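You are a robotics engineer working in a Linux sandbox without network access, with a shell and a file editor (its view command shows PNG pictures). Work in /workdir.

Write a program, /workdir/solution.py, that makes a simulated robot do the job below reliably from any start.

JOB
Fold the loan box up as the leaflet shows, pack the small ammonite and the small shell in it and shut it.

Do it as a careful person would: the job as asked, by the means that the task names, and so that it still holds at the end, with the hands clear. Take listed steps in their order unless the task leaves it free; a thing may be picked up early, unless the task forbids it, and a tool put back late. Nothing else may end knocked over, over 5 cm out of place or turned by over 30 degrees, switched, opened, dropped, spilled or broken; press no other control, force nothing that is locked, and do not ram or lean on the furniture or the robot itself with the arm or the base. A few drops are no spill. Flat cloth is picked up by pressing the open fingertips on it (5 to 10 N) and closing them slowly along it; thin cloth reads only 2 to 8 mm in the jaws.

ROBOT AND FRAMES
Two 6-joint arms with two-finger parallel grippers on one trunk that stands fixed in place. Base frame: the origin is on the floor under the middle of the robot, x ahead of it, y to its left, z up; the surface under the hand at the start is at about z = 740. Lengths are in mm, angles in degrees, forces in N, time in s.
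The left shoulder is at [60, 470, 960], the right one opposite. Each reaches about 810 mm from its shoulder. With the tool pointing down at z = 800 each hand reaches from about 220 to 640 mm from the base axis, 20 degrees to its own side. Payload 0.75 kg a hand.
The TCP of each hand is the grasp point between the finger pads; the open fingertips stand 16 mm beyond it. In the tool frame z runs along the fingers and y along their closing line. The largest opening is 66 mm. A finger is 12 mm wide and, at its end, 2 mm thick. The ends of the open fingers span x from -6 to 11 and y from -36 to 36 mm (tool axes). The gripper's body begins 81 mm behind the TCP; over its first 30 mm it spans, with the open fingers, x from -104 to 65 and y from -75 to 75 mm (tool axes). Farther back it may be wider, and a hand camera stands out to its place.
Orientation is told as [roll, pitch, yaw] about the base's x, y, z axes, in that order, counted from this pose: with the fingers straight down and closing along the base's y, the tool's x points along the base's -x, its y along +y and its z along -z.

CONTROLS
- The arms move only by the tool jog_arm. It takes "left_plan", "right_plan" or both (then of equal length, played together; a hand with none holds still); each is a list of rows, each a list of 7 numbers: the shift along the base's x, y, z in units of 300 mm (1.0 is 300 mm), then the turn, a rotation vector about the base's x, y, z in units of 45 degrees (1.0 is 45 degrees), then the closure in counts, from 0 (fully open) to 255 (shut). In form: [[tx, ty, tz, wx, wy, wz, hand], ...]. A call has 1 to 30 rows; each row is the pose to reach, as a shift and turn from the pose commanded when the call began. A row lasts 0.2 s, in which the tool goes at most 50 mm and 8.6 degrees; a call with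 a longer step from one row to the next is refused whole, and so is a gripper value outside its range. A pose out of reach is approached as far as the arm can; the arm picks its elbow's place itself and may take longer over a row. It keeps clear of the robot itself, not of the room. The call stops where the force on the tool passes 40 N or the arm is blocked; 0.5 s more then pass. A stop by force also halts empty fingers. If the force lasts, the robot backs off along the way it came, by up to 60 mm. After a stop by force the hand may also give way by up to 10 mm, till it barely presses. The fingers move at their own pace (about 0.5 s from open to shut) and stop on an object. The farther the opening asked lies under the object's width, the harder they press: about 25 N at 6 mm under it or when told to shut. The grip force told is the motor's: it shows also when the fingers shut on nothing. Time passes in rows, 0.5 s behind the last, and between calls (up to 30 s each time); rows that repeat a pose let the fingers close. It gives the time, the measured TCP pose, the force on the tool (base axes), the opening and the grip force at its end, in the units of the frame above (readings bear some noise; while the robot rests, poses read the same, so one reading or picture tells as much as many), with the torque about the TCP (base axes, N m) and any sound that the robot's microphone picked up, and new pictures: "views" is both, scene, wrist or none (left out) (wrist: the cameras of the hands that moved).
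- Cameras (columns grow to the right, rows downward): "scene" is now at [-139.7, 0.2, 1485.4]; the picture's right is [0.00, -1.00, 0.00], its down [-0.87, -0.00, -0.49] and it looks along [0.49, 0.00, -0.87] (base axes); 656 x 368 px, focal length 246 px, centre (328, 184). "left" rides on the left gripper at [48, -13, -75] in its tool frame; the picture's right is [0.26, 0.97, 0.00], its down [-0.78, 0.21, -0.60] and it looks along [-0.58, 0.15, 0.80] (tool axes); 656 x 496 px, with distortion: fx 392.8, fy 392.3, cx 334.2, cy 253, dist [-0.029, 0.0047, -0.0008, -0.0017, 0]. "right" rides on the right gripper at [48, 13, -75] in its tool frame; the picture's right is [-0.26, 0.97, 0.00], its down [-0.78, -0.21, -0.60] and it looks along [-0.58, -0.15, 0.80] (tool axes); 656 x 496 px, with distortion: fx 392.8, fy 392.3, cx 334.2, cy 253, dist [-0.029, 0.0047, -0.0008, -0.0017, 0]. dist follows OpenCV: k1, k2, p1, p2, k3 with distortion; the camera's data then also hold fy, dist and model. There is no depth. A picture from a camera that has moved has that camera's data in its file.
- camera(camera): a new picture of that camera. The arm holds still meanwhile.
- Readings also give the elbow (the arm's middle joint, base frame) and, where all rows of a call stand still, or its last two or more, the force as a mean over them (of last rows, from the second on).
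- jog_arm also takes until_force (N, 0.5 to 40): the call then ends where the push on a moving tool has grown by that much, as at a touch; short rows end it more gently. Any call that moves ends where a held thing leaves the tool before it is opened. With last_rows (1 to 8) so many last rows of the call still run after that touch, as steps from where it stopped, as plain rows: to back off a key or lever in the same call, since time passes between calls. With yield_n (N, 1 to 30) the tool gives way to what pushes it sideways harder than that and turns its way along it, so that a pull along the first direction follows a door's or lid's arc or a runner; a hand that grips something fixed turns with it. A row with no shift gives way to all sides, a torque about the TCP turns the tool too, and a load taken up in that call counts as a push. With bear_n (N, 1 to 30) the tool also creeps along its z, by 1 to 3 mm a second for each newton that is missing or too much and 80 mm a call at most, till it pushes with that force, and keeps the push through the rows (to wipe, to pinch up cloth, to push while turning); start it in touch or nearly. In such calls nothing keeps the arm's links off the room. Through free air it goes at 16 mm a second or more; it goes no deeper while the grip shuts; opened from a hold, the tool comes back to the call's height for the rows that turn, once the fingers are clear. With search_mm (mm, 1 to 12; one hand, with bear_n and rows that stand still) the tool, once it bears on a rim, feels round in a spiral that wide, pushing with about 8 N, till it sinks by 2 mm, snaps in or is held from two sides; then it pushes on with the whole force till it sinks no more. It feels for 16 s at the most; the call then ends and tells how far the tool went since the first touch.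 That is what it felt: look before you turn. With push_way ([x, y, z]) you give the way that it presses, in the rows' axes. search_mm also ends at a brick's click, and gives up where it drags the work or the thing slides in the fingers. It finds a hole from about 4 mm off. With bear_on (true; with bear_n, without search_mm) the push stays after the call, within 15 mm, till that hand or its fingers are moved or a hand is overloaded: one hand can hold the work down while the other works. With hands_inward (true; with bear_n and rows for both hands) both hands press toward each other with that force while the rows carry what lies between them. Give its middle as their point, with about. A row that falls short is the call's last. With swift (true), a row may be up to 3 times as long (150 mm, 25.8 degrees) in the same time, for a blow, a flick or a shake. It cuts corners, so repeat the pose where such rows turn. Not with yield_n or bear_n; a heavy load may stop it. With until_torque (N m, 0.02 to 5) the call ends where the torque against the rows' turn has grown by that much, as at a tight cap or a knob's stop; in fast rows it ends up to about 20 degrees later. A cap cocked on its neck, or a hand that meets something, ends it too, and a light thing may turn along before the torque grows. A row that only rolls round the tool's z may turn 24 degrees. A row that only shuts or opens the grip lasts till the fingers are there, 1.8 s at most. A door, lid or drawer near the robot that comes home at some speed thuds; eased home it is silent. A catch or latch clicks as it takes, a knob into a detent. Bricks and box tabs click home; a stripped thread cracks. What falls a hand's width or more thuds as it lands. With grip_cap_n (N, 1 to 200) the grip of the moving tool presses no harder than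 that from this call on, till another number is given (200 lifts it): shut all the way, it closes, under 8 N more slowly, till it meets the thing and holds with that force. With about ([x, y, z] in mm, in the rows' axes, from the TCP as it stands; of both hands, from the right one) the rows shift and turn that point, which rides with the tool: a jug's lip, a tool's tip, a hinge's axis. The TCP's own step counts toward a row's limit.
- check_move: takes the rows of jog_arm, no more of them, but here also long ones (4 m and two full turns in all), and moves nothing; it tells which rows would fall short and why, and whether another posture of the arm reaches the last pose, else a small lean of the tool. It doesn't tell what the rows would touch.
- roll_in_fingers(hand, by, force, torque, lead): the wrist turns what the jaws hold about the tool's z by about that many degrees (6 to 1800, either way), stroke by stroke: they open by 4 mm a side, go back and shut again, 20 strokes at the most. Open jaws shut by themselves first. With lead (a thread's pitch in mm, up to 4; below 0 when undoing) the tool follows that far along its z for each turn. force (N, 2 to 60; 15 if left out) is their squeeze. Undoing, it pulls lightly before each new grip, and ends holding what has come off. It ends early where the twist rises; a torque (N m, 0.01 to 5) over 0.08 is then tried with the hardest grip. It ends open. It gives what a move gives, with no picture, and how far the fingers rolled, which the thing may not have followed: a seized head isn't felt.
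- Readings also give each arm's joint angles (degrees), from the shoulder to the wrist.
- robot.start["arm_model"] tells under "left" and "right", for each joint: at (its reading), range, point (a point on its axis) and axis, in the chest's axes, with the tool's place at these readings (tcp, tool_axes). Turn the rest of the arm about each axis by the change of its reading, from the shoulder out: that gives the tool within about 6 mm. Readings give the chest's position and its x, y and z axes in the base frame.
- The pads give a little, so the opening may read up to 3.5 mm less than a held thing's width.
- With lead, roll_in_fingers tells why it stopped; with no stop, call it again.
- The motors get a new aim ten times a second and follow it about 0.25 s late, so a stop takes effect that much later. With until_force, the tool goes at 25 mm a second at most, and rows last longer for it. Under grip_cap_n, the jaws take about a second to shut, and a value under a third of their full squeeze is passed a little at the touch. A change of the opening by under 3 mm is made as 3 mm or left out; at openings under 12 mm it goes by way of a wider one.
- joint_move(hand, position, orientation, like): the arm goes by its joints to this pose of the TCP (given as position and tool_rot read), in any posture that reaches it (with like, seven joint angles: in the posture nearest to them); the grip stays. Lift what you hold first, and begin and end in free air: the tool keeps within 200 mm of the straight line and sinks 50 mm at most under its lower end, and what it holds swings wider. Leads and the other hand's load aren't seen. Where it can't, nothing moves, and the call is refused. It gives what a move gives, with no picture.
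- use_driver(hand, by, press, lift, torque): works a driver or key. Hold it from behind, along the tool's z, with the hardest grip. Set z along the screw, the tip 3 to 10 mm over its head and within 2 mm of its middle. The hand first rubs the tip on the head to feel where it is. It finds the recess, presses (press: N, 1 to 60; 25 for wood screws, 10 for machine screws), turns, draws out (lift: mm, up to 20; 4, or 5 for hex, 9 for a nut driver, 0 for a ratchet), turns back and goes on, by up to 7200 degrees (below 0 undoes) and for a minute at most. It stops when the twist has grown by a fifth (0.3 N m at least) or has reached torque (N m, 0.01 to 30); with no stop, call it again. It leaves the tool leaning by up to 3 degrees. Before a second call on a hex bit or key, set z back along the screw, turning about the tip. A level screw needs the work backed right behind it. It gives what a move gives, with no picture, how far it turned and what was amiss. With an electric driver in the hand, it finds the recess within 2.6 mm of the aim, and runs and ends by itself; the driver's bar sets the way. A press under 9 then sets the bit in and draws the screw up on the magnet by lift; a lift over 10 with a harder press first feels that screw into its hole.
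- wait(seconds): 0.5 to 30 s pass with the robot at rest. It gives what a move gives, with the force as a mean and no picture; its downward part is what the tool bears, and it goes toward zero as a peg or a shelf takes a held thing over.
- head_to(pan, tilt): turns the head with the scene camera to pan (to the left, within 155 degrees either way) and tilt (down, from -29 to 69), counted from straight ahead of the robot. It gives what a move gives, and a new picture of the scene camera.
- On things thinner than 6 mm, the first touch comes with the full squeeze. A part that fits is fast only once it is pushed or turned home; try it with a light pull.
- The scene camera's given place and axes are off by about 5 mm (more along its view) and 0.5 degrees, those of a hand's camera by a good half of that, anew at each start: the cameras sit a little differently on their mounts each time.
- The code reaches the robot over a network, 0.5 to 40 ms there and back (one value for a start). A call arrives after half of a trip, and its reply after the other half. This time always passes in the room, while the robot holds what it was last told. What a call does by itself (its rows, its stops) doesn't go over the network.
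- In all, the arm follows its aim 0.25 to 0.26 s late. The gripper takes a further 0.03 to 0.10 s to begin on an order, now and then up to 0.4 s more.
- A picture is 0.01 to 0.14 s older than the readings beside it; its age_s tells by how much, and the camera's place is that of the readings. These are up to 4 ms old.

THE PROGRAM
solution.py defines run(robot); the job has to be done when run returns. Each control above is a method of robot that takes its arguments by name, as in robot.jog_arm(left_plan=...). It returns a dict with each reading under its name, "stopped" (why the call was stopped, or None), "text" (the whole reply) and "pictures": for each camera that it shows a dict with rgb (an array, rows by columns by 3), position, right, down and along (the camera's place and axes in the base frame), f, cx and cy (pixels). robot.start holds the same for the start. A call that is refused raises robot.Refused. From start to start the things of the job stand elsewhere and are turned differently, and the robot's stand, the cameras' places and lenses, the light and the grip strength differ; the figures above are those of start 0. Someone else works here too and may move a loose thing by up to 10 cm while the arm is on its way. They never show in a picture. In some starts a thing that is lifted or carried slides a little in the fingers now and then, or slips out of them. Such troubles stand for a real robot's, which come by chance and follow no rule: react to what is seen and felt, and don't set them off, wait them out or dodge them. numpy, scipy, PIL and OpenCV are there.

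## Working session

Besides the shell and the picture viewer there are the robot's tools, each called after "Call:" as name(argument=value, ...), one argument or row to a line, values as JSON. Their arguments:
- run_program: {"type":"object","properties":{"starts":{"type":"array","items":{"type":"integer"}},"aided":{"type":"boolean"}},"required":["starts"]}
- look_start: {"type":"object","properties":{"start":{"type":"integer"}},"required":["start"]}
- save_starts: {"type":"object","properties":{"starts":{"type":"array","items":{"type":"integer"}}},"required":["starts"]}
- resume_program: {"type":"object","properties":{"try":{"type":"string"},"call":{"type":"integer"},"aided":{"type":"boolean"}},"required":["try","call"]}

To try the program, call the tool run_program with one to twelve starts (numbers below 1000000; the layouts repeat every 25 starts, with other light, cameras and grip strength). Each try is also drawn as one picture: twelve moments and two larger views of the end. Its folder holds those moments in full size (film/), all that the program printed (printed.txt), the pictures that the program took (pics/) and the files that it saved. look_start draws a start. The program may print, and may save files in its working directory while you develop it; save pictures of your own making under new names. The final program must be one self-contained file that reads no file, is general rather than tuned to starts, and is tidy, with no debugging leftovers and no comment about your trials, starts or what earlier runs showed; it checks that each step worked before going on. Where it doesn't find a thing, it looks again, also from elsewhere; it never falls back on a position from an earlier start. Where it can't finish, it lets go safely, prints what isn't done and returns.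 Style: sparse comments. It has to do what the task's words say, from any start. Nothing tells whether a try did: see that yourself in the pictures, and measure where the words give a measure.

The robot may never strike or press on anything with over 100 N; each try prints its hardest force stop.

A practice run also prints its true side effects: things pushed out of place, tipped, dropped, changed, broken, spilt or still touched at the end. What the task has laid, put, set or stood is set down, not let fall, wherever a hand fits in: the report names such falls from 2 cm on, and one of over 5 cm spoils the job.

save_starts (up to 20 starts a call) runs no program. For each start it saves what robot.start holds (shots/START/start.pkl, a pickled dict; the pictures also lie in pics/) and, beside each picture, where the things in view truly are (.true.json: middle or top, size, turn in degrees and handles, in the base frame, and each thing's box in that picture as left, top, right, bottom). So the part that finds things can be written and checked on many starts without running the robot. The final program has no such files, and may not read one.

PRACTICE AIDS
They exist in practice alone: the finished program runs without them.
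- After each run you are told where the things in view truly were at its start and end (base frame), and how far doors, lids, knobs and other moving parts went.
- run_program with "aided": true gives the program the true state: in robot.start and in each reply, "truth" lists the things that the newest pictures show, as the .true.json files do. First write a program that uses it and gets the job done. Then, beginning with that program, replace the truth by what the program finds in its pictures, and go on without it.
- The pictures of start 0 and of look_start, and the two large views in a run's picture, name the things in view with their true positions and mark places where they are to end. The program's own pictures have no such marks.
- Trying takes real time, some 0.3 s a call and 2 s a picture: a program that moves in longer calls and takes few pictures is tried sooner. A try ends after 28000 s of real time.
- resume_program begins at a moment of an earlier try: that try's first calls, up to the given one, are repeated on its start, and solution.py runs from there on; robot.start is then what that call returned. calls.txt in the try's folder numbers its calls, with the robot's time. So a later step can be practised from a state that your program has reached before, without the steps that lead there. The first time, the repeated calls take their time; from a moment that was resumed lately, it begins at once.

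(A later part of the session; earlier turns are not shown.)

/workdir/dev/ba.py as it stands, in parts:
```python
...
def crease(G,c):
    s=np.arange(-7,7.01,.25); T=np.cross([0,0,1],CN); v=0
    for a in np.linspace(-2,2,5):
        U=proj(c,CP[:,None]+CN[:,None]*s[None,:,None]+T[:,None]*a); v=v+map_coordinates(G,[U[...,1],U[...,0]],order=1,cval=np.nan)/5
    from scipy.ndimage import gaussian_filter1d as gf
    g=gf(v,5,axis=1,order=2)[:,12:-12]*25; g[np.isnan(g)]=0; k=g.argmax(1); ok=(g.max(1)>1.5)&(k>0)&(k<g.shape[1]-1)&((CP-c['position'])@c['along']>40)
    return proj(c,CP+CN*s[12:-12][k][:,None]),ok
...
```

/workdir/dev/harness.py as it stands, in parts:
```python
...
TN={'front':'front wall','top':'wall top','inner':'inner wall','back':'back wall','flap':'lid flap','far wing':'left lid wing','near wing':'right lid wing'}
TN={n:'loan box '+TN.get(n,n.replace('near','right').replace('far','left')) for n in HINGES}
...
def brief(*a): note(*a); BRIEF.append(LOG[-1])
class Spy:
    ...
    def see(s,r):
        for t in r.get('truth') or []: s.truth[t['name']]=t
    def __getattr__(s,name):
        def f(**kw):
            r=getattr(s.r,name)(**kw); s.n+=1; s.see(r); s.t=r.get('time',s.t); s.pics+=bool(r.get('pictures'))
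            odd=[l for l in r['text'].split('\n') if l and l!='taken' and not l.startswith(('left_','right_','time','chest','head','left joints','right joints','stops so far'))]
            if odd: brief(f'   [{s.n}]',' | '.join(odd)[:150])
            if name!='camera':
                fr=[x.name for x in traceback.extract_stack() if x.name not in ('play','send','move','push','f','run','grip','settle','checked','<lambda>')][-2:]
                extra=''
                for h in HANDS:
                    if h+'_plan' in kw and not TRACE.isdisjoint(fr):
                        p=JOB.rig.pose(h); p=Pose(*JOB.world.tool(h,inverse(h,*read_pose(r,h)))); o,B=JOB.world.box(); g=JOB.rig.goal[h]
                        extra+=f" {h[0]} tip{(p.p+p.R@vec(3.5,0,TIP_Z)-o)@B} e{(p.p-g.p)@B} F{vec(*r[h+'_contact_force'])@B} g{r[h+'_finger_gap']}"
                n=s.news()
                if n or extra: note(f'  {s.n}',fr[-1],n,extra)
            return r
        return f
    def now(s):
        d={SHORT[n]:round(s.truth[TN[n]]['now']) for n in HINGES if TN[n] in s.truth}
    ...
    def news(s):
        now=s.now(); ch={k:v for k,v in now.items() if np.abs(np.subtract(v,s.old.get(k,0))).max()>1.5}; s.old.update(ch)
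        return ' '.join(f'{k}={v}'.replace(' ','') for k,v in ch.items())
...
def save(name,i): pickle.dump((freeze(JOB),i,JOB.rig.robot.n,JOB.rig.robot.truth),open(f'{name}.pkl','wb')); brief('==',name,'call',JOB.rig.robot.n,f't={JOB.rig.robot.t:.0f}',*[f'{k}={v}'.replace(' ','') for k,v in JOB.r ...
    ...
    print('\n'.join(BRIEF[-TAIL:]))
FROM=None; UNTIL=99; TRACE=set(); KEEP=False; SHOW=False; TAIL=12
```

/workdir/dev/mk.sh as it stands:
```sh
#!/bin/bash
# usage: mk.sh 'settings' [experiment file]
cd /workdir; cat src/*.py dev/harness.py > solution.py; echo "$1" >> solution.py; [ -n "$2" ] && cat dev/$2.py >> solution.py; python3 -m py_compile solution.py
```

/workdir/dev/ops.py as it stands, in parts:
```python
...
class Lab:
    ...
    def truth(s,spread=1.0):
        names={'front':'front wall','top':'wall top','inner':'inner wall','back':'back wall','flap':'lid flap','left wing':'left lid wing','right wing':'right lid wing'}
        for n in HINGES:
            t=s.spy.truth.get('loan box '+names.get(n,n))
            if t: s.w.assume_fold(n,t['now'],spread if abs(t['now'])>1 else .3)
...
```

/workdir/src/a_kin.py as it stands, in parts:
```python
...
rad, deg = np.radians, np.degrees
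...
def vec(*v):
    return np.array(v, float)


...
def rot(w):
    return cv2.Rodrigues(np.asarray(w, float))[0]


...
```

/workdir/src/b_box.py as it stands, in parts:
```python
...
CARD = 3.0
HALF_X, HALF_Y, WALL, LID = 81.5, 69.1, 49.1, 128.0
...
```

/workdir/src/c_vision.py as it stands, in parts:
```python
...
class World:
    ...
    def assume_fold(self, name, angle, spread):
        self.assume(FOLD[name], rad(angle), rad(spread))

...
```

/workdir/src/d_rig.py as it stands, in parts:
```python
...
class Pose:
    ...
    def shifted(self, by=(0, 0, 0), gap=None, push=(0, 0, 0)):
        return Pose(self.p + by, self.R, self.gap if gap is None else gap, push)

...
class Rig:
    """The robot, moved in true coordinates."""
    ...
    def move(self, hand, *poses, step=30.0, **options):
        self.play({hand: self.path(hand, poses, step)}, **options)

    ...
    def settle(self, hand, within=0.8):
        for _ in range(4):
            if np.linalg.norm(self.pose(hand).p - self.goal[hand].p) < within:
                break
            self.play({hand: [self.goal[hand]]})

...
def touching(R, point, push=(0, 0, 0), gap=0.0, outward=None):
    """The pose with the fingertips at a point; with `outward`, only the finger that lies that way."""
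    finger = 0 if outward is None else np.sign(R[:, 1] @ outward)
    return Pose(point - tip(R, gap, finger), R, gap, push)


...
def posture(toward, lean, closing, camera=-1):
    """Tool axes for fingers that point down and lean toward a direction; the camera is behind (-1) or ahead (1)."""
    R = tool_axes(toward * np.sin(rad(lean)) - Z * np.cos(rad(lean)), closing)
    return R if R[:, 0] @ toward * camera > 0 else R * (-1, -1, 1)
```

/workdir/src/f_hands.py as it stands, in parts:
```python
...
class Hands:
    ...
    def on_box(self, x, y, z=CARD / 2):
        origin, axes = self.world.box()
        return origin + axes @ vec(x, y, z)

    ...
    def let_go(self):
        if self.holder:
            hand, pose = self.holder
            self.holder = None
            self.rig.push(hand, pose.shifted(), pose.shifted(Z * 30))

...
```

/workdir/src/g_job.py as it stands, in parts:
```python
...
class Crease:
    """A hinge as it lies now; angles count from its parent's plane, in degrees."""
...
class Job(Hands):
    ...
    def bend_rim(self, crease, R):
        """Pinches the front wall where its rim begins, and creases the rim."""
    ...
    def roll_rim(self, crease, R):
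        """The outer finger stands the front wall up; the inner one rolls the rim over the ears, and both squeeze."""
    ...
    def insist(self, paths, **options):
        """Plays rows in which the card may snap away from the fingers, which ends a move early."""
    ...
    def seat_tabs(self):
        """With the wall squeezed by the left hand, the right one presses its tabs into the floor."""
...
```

```bash
cd /workdir && for n in 052_start11 052_start8 052_start10 052_start13; do echo $n; sed -n '/== s6/,/== s7/p' runs/$n/log.txt | grep -E "insist|stopped|heard|see" | sed -e 's/ r tip\[[^]]*\] e\[[^]]*\]//' -e 's/stopped in row.*/STOP/' -e 's/ NBE=[0-9]*//; s/ FBE=[0-9~()]*//' | cut -c1-150 | head -22; done
```

```text
052_start11
 see250 l 30 ok 193 193 0 box[-4.6  7.7] 0.1 front=31~1(32) top=49~7(51) inner=14~5(7)
  254 insist inner=8  l tip[-47.5 -52.7  59.2] e[-2.4 -0.7 -0.1] F[ 2.7 -2.8  0.5] g52.4 F[ 3.5  3.1 28. ] g19.9
  255 insist top=57 inner=13 NS=83 NFE=99 FFE=99  l tip[-47.3 -49.3  54.9] e[-2.3  0.7  2.6] F[ 1.  -3.4  1.7] g49.4 F[ 3.8  2.3 27.2] g19.9
  256 insist top=62 inner=27  l tip[-47.9 -49.9  48.4] e[-2.8  0.2  4. ] F[ 2.4 -4.   5.8] g43.4 F[ 0.9  1.6 24.3] g19.9
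  257 insist top=56 inner=47 NS=85 NFE=97 FS=85 FFE=97  l tip[-48.3 -51.1  44.6] e[-3.2  0.1  5.9] F[ 3.3 -3.   7.7] g40.5 F[ 1.5  0.6 23.5] g19.9
  258 insist inner=69 NFE=94 FFE=94  l tip[-48.6 -53.5  33.8] e[-3.6 -0.4  4.9] F[ 2.  -4.   7.5] g36.1 F[ 1.8  2.4 25.2] g19.8
   [259] STOP
  259 insist front=88 top=60 inner=88 NFE=89 FS=87 FFE=89  l tip[-48.5 -58.8  21.1] e[-3.4 -2.8  0.2] F[ 1.2 -0.4  1.1] g29.2 F[0.7 2.1 3.4] g19.6
  260 insist top=65 inner=82 NS=87  l tip[-48.9 -57.5  23.2] e[-3.8 -1.6  2.3] F[ 1.5 -3.1 -1.9] g29.2 F[-2.6 -5.1 13.6] g19.3
   [261] STOP
  261 insist top=67 inner=89  l tip[-49.6 -59.7  20.6] e[-4.5 -0.9  8.7] F[ 1.1 -2.4  0.6] g23.2 F[1.3 2.8 4.2] g19.3
  262 insist top=69 inner=86  l tip[-50.2 -59.   20. ] e[-5.1 -0.2  8.1] F[-0.7 -1.3  3.6] g23.7 F[ 0.1  2.6 19. ] g19.3
   [263] STOP
  263 insist top=72 inner=101  l tip[-50.7 -64.1  18.5] e[-5.4 -0.5 10.6] F[ 0.9 -1.8  2. ] g13.0 F[0.5 1.5 5. ] g19.1
  264 insist  l tip[-50.9 -63.8  18.3] e[-5.6 -0.2 10.4] F[-2.1 -1.9  4.6] g13.0 F[ 1.2  1.  18.6] g19.1
  265 insist inner=103  l tip[-50.9 -64.3  18.5] e[-5.6  1.2 10.6] F[-1.4  1.6 -1.9] g12.3 F[ 1.6  1.8 18.8] g19.1
  270 insist inner=107  F[ 1.7 -0.3 14. ] g0.0
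  271 insist   F[ 0.4  0.2 18. ] g0.0
  272 insist top=74  F[ 0.4  2.3 22.8] g0.0
   [273] heard: click, click
  273 insist top=88 inner=91 NS=89 FS=89  l tip[-50.  -65.2  19.2] e[-4.7  0.3 11.3] F[ 0.2  0.4 -0.1] g12.4 F[ 0.1  0.8 21.1] g0.0
  274 insist   l tip[-50.4 -64.   19.1] e[-5.1  1.4 11.2] F[-1.2  1.4 -1. ] g16.5 F[-0.4  1.8 21.3] g0.0
052_start8
 see297 l 30 ok 209 217 1 box[ 0.5 -4.1] -0.7 front=20~1(22) top=59~4(55) inner=13~5(15)
  301 insist front=91 top=50 NFE=98 FFE=98  l tip[-47.2 -51.8  60.2] e[-2.1  0.1  0.7] F[ 2.6 -4.1  1.7] g51.6 F[ 4.3  6.  27.1] g20.2
  302 insist inner=24 NFE=96 FFE=96  l tip[-48.  -50.7  53.5] e[-2.8 -0.7  1.2] F[ 1.1 -3.3  2.5] g48.8 F[ 4.5  5.4 26.2] g20.2
  303 insist top=46 inner=47  l tip[-48.4 -49.9  47.2] e[-3.4  0.2  2.7] F[ 2.5 -2.7  5.5] g43.2 F[ 3.1  5.4 25.7] g20.2
  304 insist top=41 inner=64  l tip[-48.8 -51.   44.3] e[-3.7  0.2  5.6] F[ 2.  -2.6  8.4] g40.6 F[ 3.9  5.  26.1] g20.2
  305 insist top=37 inner=79 NFE=94 FS=83 FFE=94  l tip[-49.3 -53.2  39.5] e[-4.2 -0.2 10.6] F[ 5.5 -8.  16.6] g36.8 F[ 2.3  5.3 26.1] g20.2
  306 insist top=34 inner=89  l tip[-49.5 -54.8  36.3] e[-4.3  1.  15.3] F[ 4.  -5.4 19.9] g33.4 F[ 3.6  5.  26.3] g20.2
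  307 insist top=32 inner=100 NS=84 NFE=92 FFE=92  l tip[-49.8 -57.1  34.2] e[-4.6  1.5 22.3] F[ 7.9 -9.  27.7] g27.8 F[ 2.8  6.1 26.1] g20.2
  308 insist top=36 inner=106 FS=85  l tip[-49.7 -59.7  33.6] e[-4.4  3.7 25.7] F[ 5.6 -5.5 19.8] g22.0 F[ 3.7  5.5 27.3] g20.2
  309 insist top=54 NS=87 FS=87  l tip[-50.  -62.7  28.2] e[-4.7  2.7 20.3] F[ 5.1 -5.8 11.8] g17.0 F[ 3.2  7.2 27. ] g20.2
  316 insist   F[ 0.4  0.  12.2] g0.0
  317 insist   F[-0.4 -2.1 17. ] g0.0
  318 insist   F[-1.8  0.2 20.6] g0.0
  319 insist   l tip[-50.5 -64.8  19.6] e[-5.2  0.7 11.6] F[ 1.2 -1.4  0.3] g11.6 F[-1.3  0.3 20.1] g0.0
  320 insist   l tip[-51.2 -65.6  19.7] e[-5.9 -0.1 11.8] F[ 1.6 -1.1  0.7] g15.6 F[-1.1 -0.6 23.2] g0.0
  321 insist   l tip[-50.6 -65.2  19.6] e[-5.3  0.3 11.7] F[ 0.9 -2.1  0.1] g29.6 F[ 0.  -0.2 22. ] g0.0
 see325 l 30 ok 309 309 17 box[ 1.  -3.2] -0.2 front=94~6(90) top=49~12(70) inner=56~16(108) NFE=86~3(90) FFE=86~3(90)
 see327 l 30 ok 190 191 1 box[ 1.5 -3.4] -0.2 front=90~1(90) top=52~10(70) inner=60~13(108) NFE=86~3(90) FFE=86~3(90)
 see335 l 30 ok 234 254 3 box[ 1.7 -3.2] -0.9 top=52~3(70) inner=60~3(107) NFE=86~3(90)~3(96) FFE=86~3(90)
  339 insist NFE=93 FS=85 FFE=94  l tip[-47.9 -50.2  61.2] e[-2.9  1.7  1.7] F[ 1.7 -4.1  2.7] g52.0 F[ 4.4  1.7 27.7] g20.4
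  340 insist front=86 top=53 NS=85 NFE=89 FFE=89  l tip[-47.4 -50.9  52.9] e[-2.3 -0.9  0.6] F[ 1.9 -3.6  2.2] g49.2 F[ 2.9  2.4 27.2] g20.4
  341 insist front=82 top=50 inner=60  l tip[-45.3 -53.8  41.9] e[-0.4 -3.4 -2.6] F[ 2.2 -3.7  2.1] g43.2 F[ 3.   1.6 27.3] g20.4
052_start10
 see249 l 30 ok 222 248 0 box[-1.6  5.7] 0.2 front=26~0(26) top=49~4(44) inner=15~4(20)
  253 insist front=91 top=41 NFE=95 FFE=96  l tip[-46.  -50.8  60.4] e[-1.   1.1  1. ] F[ 3.  -2.9  1.2] g52.6 F[ 1.6  2.2 26.5] g19.9
  254 insist top=46 inner=28  l tip[-46.5 -49.1  53.5] e[-1.4  0.9  1.1] F[ 2.2 -3.2  1.9] g49.6 F[ 2.8  2.8 25.4] g19.9
  255 insist top=52 inner=43 FS=83  l tip[-46.6 -50.   46.5] e[-1.5  0.1  2. ] F[ 2.8 -3.8  4.4] g43.5 F[ 1.6  1.9 23.4] g19.9
  256 insist top=46 inner=63  l tip[-46.8 -50.7  41.8] e[-1.7  0.5  3.2] F[ 3.  -4.7  8.1] g40.5 F[ 1.1  1.4 23.7] g19.9
  257 insist top=44 inner=76 NS=84 FFE=94  l tip[-47.1 -52.   37.1] e[-2.   1.   8.1] F[ 4.  -7.1 14. ] g35.9 F[ 2.   1.3 23.2] g19.9
  258 insist top=41 inner=89 NFE=93  l tip[-47.3 -54.1  32.8] e[-2.1  1.7 11.8] F[ 2.5 -3.6 17.7] g31.9 F[ 2.1  2.1 25.2] g19.9
  259 insist inner=100 FS=85 FFE=92  l tip[-47.6 -56.   29.7] e[-2.4  2.7 17.7] F[ 5.1 -7.  25.6] g27.4 F[ 2.1  1.7 24.3] g19.9
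  260 insist front=89 top=43 inner=107 NFE=90 FFE=90  l tip[-47.9 -59.8  29.3] e[-2.7  3.6 21.4] F[ 3.9 -5.6 17.2] g21.3 F[ 3.1  3.7 26.8] g19.8
  261 insist top=54 inner=109 NS=87 FS=87  l tip[-48.  -62.6  25.7] e[-2.8  2.8 17.8] F[ 4.1 -4.7 10.3] g16.1 F[ 3.1  4.9 28.7] g19.8
  264 insist   F[ 0.1 -1.   9.8] g0.0
  265 insist top=70 inner=110  F[-1.2 -0.1 16.5] g0.0
  266 insist top=76 inner=104 NS=89 FS=89  F[-1.3  0.4 20.8] g0.0
   [267] heard: click, click
  267 insist top=83 inner=96  l tip[-49.8 -63.5  20.1] e[-4.5  1.9 12.2] F[ 1.4 -0.9  0.1] g11.8 F[-1.2 -0.2 20.5] g0.0
  268 insist   l tip[-48.7 -64.8  18.9] e[-3.5  0.6 11. ] F[ 2.1 -2.7  1.5] g15.8 F[-1.1  0.8 21. ] g0.0
  269 insist   l tip[-49.2 -64.4  18.9] e[-4.   1.1 11. ] F[ 0.1 -0.1  1.4] g29.8 F[-0.6  0.9 19.9] g0.0
 see273 l 30 ok 306 306 1 box[-2.4  6.4] 0.5 top=90~3(83) inner=90~3(96)
052_start13
 see288 l 30 ok 212 210 1 box[-0.5  5.4] 0.4 front=23~1(25) top=59~4(51) inner=14~5(19)
  292 insist front=90 top=44 NFE=94 FFE=97  l tip[-46.9 -52.6  59.3] e[-1.8 -0.7 -0.2] F[ 2.1 -3.4  1.5] g52.7 F[ 1.   3.6 26.6] g20.0
  293 insist top=42 inner=32  l tip[-47.2 -50.7  54.5] e[-2.2 -0.8  2.1] F[ 1.6 -2.5  2.7] g49.7 F[ 1.5  2.7 26.2] g20.0
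  294 insist top=40 inner=49 NFE=96 FS=81 FFE=99  l tip[-47.5 -49.7  50.3] e[-2.4  0.4  5.8] F[ 1.9 -3.   6.2] g44.3 F[ 2.8  3.3 25.3] g20.0
  295 insist top=34 inner=67  l tip[-47.7 -50.4  47. ] e[-2.7  0.6  8.3] F[ 3.5 -4.2 12.6] g40.8 F[ 1.9  2.2 24.4] g20.0
  296 insist top=24 inner=90 NFE=94 FFE=94  l tip[-48.1 -52.5  41.1] e[-3.   0.6 12.1] F[  6.1 -10.6  17.9] g37.0 F[ 1.5  3.6 25.4] g20.0
  297 insist top=26 inner=100 NFE=92 FS=83 FFE=92  l tip[-48.2 -54.2  34.4] e[-3.   1.7 13.4] F[ 1.9 -3.8 18.9] g34.0 F[ 1.1  4.3 25.5] g19.7
  298 insist top=29 inner=104  l tip[-48.3 -55.8  31.1] e[-3.2  2.9 19.2] F[ 3.8 -4.6 24. ] g30.2 F[ 2.   3.4 25.5] g19.7
  299 insist top=37 inner=108 NS=85 NFE=90 FS=85 FFE=90  l tip[-48.5 -60.   30.3] e[-3.2  3.5 22.4] F[ 5.2 -5.6 18.1] g23.2 F[ 1.5  3.2 25.4] g19.4
  300 insist top=48  l tip[-49.  -62.2  26.4] e[-3.6  3.2 18.5] F[ 1.4 -1.9  9.8] g20.0 F[ 0.8  4.6 25.7] g19.4
  305 insist top=71 inner=109  F[ 0.4 -1.   9.2] g0.0
   [306] heard: click, click
  306 insist top=80 inner=100  F[ 0.3 -1.8 15.9] g0.0
  307 insist   F[-0.6  3.1 21.9] g0.0
  308 insist top=86 inner=94  l tip[-48.1 -66.7  18.6] e[-2.9 -1.1 10.6] F[ 2.4 -1.4  0.7] g11.9 F[ 0.3  3.1 20.5] g0.0
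  309 insist inner=92  l tip[-48.6 -66.2  18.6] e[-3.4 -0.6 10.6] F[-0.4 -0.1  0.6] g15.9 F[-0.2  3.4 20.4] g0.0
  310 insist   l tip[-47.9 -65.9  18.6] e[-2.7 -0.4 10.6] F[ 0.5 -1.   1. ] g30.0 F[ 1.2  2.5 21.1] g0.0
 see314 l 30 ok 269 263 1 box[-1.1  6.3] 0.9
```

```bash
cd /workdir && cat > dev/e60.py <<'E'
def experiment(J):
    old=Rig.send
    def send(s,aims,options):
        a0=s.servo['left'].aim[0].copy()
        try: return old(s,aims,options)
        finally:
            if 'left' in aims and any(x.name=='insist' for x in traceback.extract_stack()):
                brief('aim from',a0,'to',aims['left'][-1].p,'meas',vec(*s.reply['left_position']),'F',vec(*s.reply['left_contact_force']),'q',deg(s.servo['left'].q).round(),'g',s.reply['left_finger_gap'],s.reply['left_gripper_force'])
    Rig.send=send
    w=J.world; crease=Crease(w,'front',45); R=posture(X,0,crease.out)
    J.bend_rim(crease,R)
    for name, angle, spread in (("front", 27, 10), ("top", 50, 15), ("inner", 14, 5)): w.assume_fold(name, angle, spread)
    J.see("left", (0, -90), ["front"], ["top", "inner"]); save('bent',6)
    J.roll_rim(Crease(w,'front',45),R); save('rolled',6); print(J.rig.reply['text'])
E
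dev/mk.sh 'FROM="052_start14/s6"; TRACE={"insist"}; TAIL=22' e60
```

```text
(no output)
```

Call:
resume_program(
  try="052_start14",
  call=231,
  aided=true,
)

```text
start 14: the program ran to its end; ended at 571 s after 22 calls; force stops 0; side effects: loan box is still touched; loan box front is still touched; loan box inner is still touched; loan box right back ear is still touched; loan box left back ear is still touched; picture: runs/053_start14/film.png
truly, at the start (base frame, mm): loan box middle [275.0, -99.0, 741.0], turned 161.0 degrees; small ammonite middle [335.0, 208.0, 751.0], turned -67.0 degrees; loan box inside top [275.0, -100.0, 743.0], turned 161.0 degrees; small shell middle [407.0, 313.0, 751.0], turned -27.0 degrees; loan box left side middle [375.0, -134.0, 741.0], turned to -0.0 degrees (shut 90.0, open 0.0); loan box left front ear middle [407.0, -44.0, 741.0], turned to -0.0 degrees (shut 90.0, open 0.0); loan box front wall middle [306.0, -10.0, 741.0], turned to -0.0 degrees (shut 90.0, open 0.0); loan box wall top middle [316.0, 16.0, 741.0], turned to -0.0 degrees (shut 90.0, open 0.0); loan box inner wall middle [325.0, 42.0, 741.0], turned to 0.0 degrees (shut 90.0, open 0.0); loan box left back ear middle [344.0, -222.0, 741.0], turned to 0.0 degrees (shut 90.0, open 0.0); loan box back wall middle [244.0, -187.0, 741.0], turned to -0.0 degrees (shut 90.0, open 0.0); loan box left lid wing middle [304.0, -305.0, 741.0], turned to 0.0 degrees (shut 90.0, open 0.0); loan box lid middle [215.0, -271.0, 741.0], turned to -0.0 degrees (shut 90.0, open 0.0); box leaflet middle [693.0, -71.0, 873.0], turned -78.0 degrees; loan box lid flap middle [187.0, -350.0, 741.0], turned to 0.0 degrees (shut 90.0, open 0.0)
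truly, at the end (base frame, mm): loan box middle [357.0, -1.0, 741.0], turned 178.0 degrees; small ammonite middle [322.0, 267.0, 751.0], turned -67.0 degrees; loan box inside top [357.0, -3.0, 743.0], turned 178.0 degrees; small shell middle [407.0, 313.0, 751.0], turned -27.0 degrees; loan box left front ear middle [412.0, 63.0, 767.0], turned to 90.0 degrees (shut 90.0, open 0.0); loan box back wall middle [354.0, -95.0, 742.0], turned to 0.0 degrees (shut 90.0, open 0.0); loan box inner wall middle [359.0, 61.0, 769.0], turned to 114.9 degrees (shut 90.0, open 0.0); loan box front wall middle [359.0, 68.0, 766.0], turned to 90.2 degrees (shut 90.0, open 0.0); loan box wall top middle [359.0, 65.0, 792.0], turned to 62.8 degrees (shut 90.0, open 0.0); loan box right back ear middle [300.0, -65.0, 767.0], turned to 89.0 degrees (shut 90.0, open 0.0); loan box left back ear middle [410.0, -68.0, 767.0], turned to 89.7 degrees (shut 90.0, open 0.0); loan box left side middle [439.0, -3.0, 766.0], turned to 87.7 degrees (shut 90.0, open 0.0); loan box right side middle [275.0, 1.0, 766.0], turned to 87.6 degrees (shut 90.0, open 0.0); loan box right front ear middle [306.0, 66.0, 767.0], turned to 90.0 degrees (shut 90.0, open 0.0); loan box lid middle [352.0, -183.0, 742.0], turned to -0.1 degrees (shut 90.0, open 0.0); loan box right lid wing middle [256.0, -183.0, 742.0], turned to 0.1 degrees (shut 90.0, open 0.0)
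truly, parts that move: loan box left side turns from 90 (shut) to 0 (open) degrees: -0 at the start, -0 to 139.9 on the way, 87.7 at the end; loan box left front ear turns from 90 (shut) to 0 (open) degrees: -0 at the start, -11.3 to 147.4 on the way, 90 at the end; loan box front wall turns from 90 (shut) to 0 (open) degrees: -0 at the start, -2.4 to 91 on the way, 90.2 at the end; loan box wall top turns from 90 (shut) to 0 (open) degrees: -0 at the start, -0.1 to 78.3 on the way, 62.8 at the end; loan box inner wall turns from 90 (shut) to 0 (open) degrees: 0 at the start, 0 to 114.9 on the way, 114.9 at the end; loan box left back ear turns from 90 (shut) to 0 (open) degrees: 0 at the start, -11.2 to 148.9 on the way, 89.7 at the end; loan box back wall turns from 90 (shut) to 0 (open) degrees: -0 at the start, -0.8 to 0.7 on the way, 0 at the end; loan box left lid wing turns from 90 (shut) to 0 (open) degrees: 0 at the start, 0 to 0.1 on the way, 0.1 at the end
time: 570.8
left_position: [411.0, 63.5, 777.8]
left_tool_rot: [-3.2, 0.6, -0.6]
left_contact_force: [-0.9, 1.3, 7.9]
left_mean force: [-0.74, 1.67, 6.96]
left_ft_torque: [0.09, 0.08, -0.04]
left_finger_gap: 10.1
left_gripper_force: 6.9
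left_joint angles: [48.2, 48.3, 0.0, 69.0, 3.0, 60.8, 46.2]
left_elbow: [236.0, 273.0, 1115.0]
right_position: [357.7, -50.4, 761.3]
right_tool_rot: [-1.9, -44.9, 92.2]
right_contact_force: [-1.3, -3.0, 26.2]
right_mean force: [-2.2, -2.82, 26.51]
right_ft_torque: [0.21, 0.18, 0.25]
right_finger_gap: 19.9
right_gripper_force: 0.1
right_joint angles: [43.2, 40.1, 0.0, 105.8, 90.7, 30.7, -129.3]
right_elbow: [233.9, -307.1, 1151.0]
left joints allow a turn about the tool's z of: [220.0, -130.0]
right joints allow a turn about the tool's z of: [300.0, -40.0]
chest position: [-0.6, 0.1, 959.8]
chest axes: [[1.0, 0.0, 0.0005], [0.0, 1.0, -0.0001], [-0.0005, 0.0001, 1.0]]
head pan, tilt: [0.0, 60.9]
== bent call 241 t=550
aim from [417.6  52.  834.3] to [418.   55.6 828.6] meas [417.7  66.5 816.2] F [-1.8  3.8  1.7] q [ 37.  36.  98.  68.  36. -15.] g 52.3 0.2
aim from [418.   55.6 828.6] to [413.1  47.3 822.8] meas [414.2  57.3 813. ] F [-2.3  3.7  1.9] q [41. 37. 89. 38. 38. 16.] g 49.4 0.2
aim from [413.1  47.3 822.8] to [409.7  45.8 810.6] meas [410.2  50.9 804.9] F [-2.7  2.3  3.6] q [46. 42. 76. 14. 52. 39.] g 43.4 0.3
aim from [409.7  45.8 810.6] to [407.1  43.8 802.5] meas [407.9  48.8 800.9] F [-3.2  4.   6.2] q [49. 47. 67.  5. 63. 47.] g 40.6 0.2
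aim from [407.1  43.8 802.5] to [406.9  45.  792.5] meas [408.4  50.2 791.9] F [-3.   4.2  8.2] q [49. 49. 65.  3. 65. 48.] g 36.7 1.3
aim from [406.9  45.  792.5] to [408.7  54.7 780.2] meas [408.8  53.2 787.5] F [-2.7  3.2 15.5] q [49. 49. 66.  3. 64. 47.] g 29.8 9.0
aim from [408.7  54.7 780.2] to [409.4  57.  772.7] meas [410.4  55.6 782. ] F [-2.8  4.2 16.9] q [49. 49. 66.  3. 63. 47.] g 25.0 7.3
aim from [409.4  57.  772.7] to [412.9  58.1 782.9] meas [410.6  60.2 779.9] F [-3.4  4.  12.3] q [48. 49. 68.  3. 62. 47.] g 16.1 21.6
aim from [412.9  58.1 782.9] to [413.   60.1 782.8] meas [411.   63.5 777.8] F [-0.9  1.3  7.9] q [48. 48. 69.  3. 61. 46.] g 10.1 6.9
== rolled call 253 t=571
```

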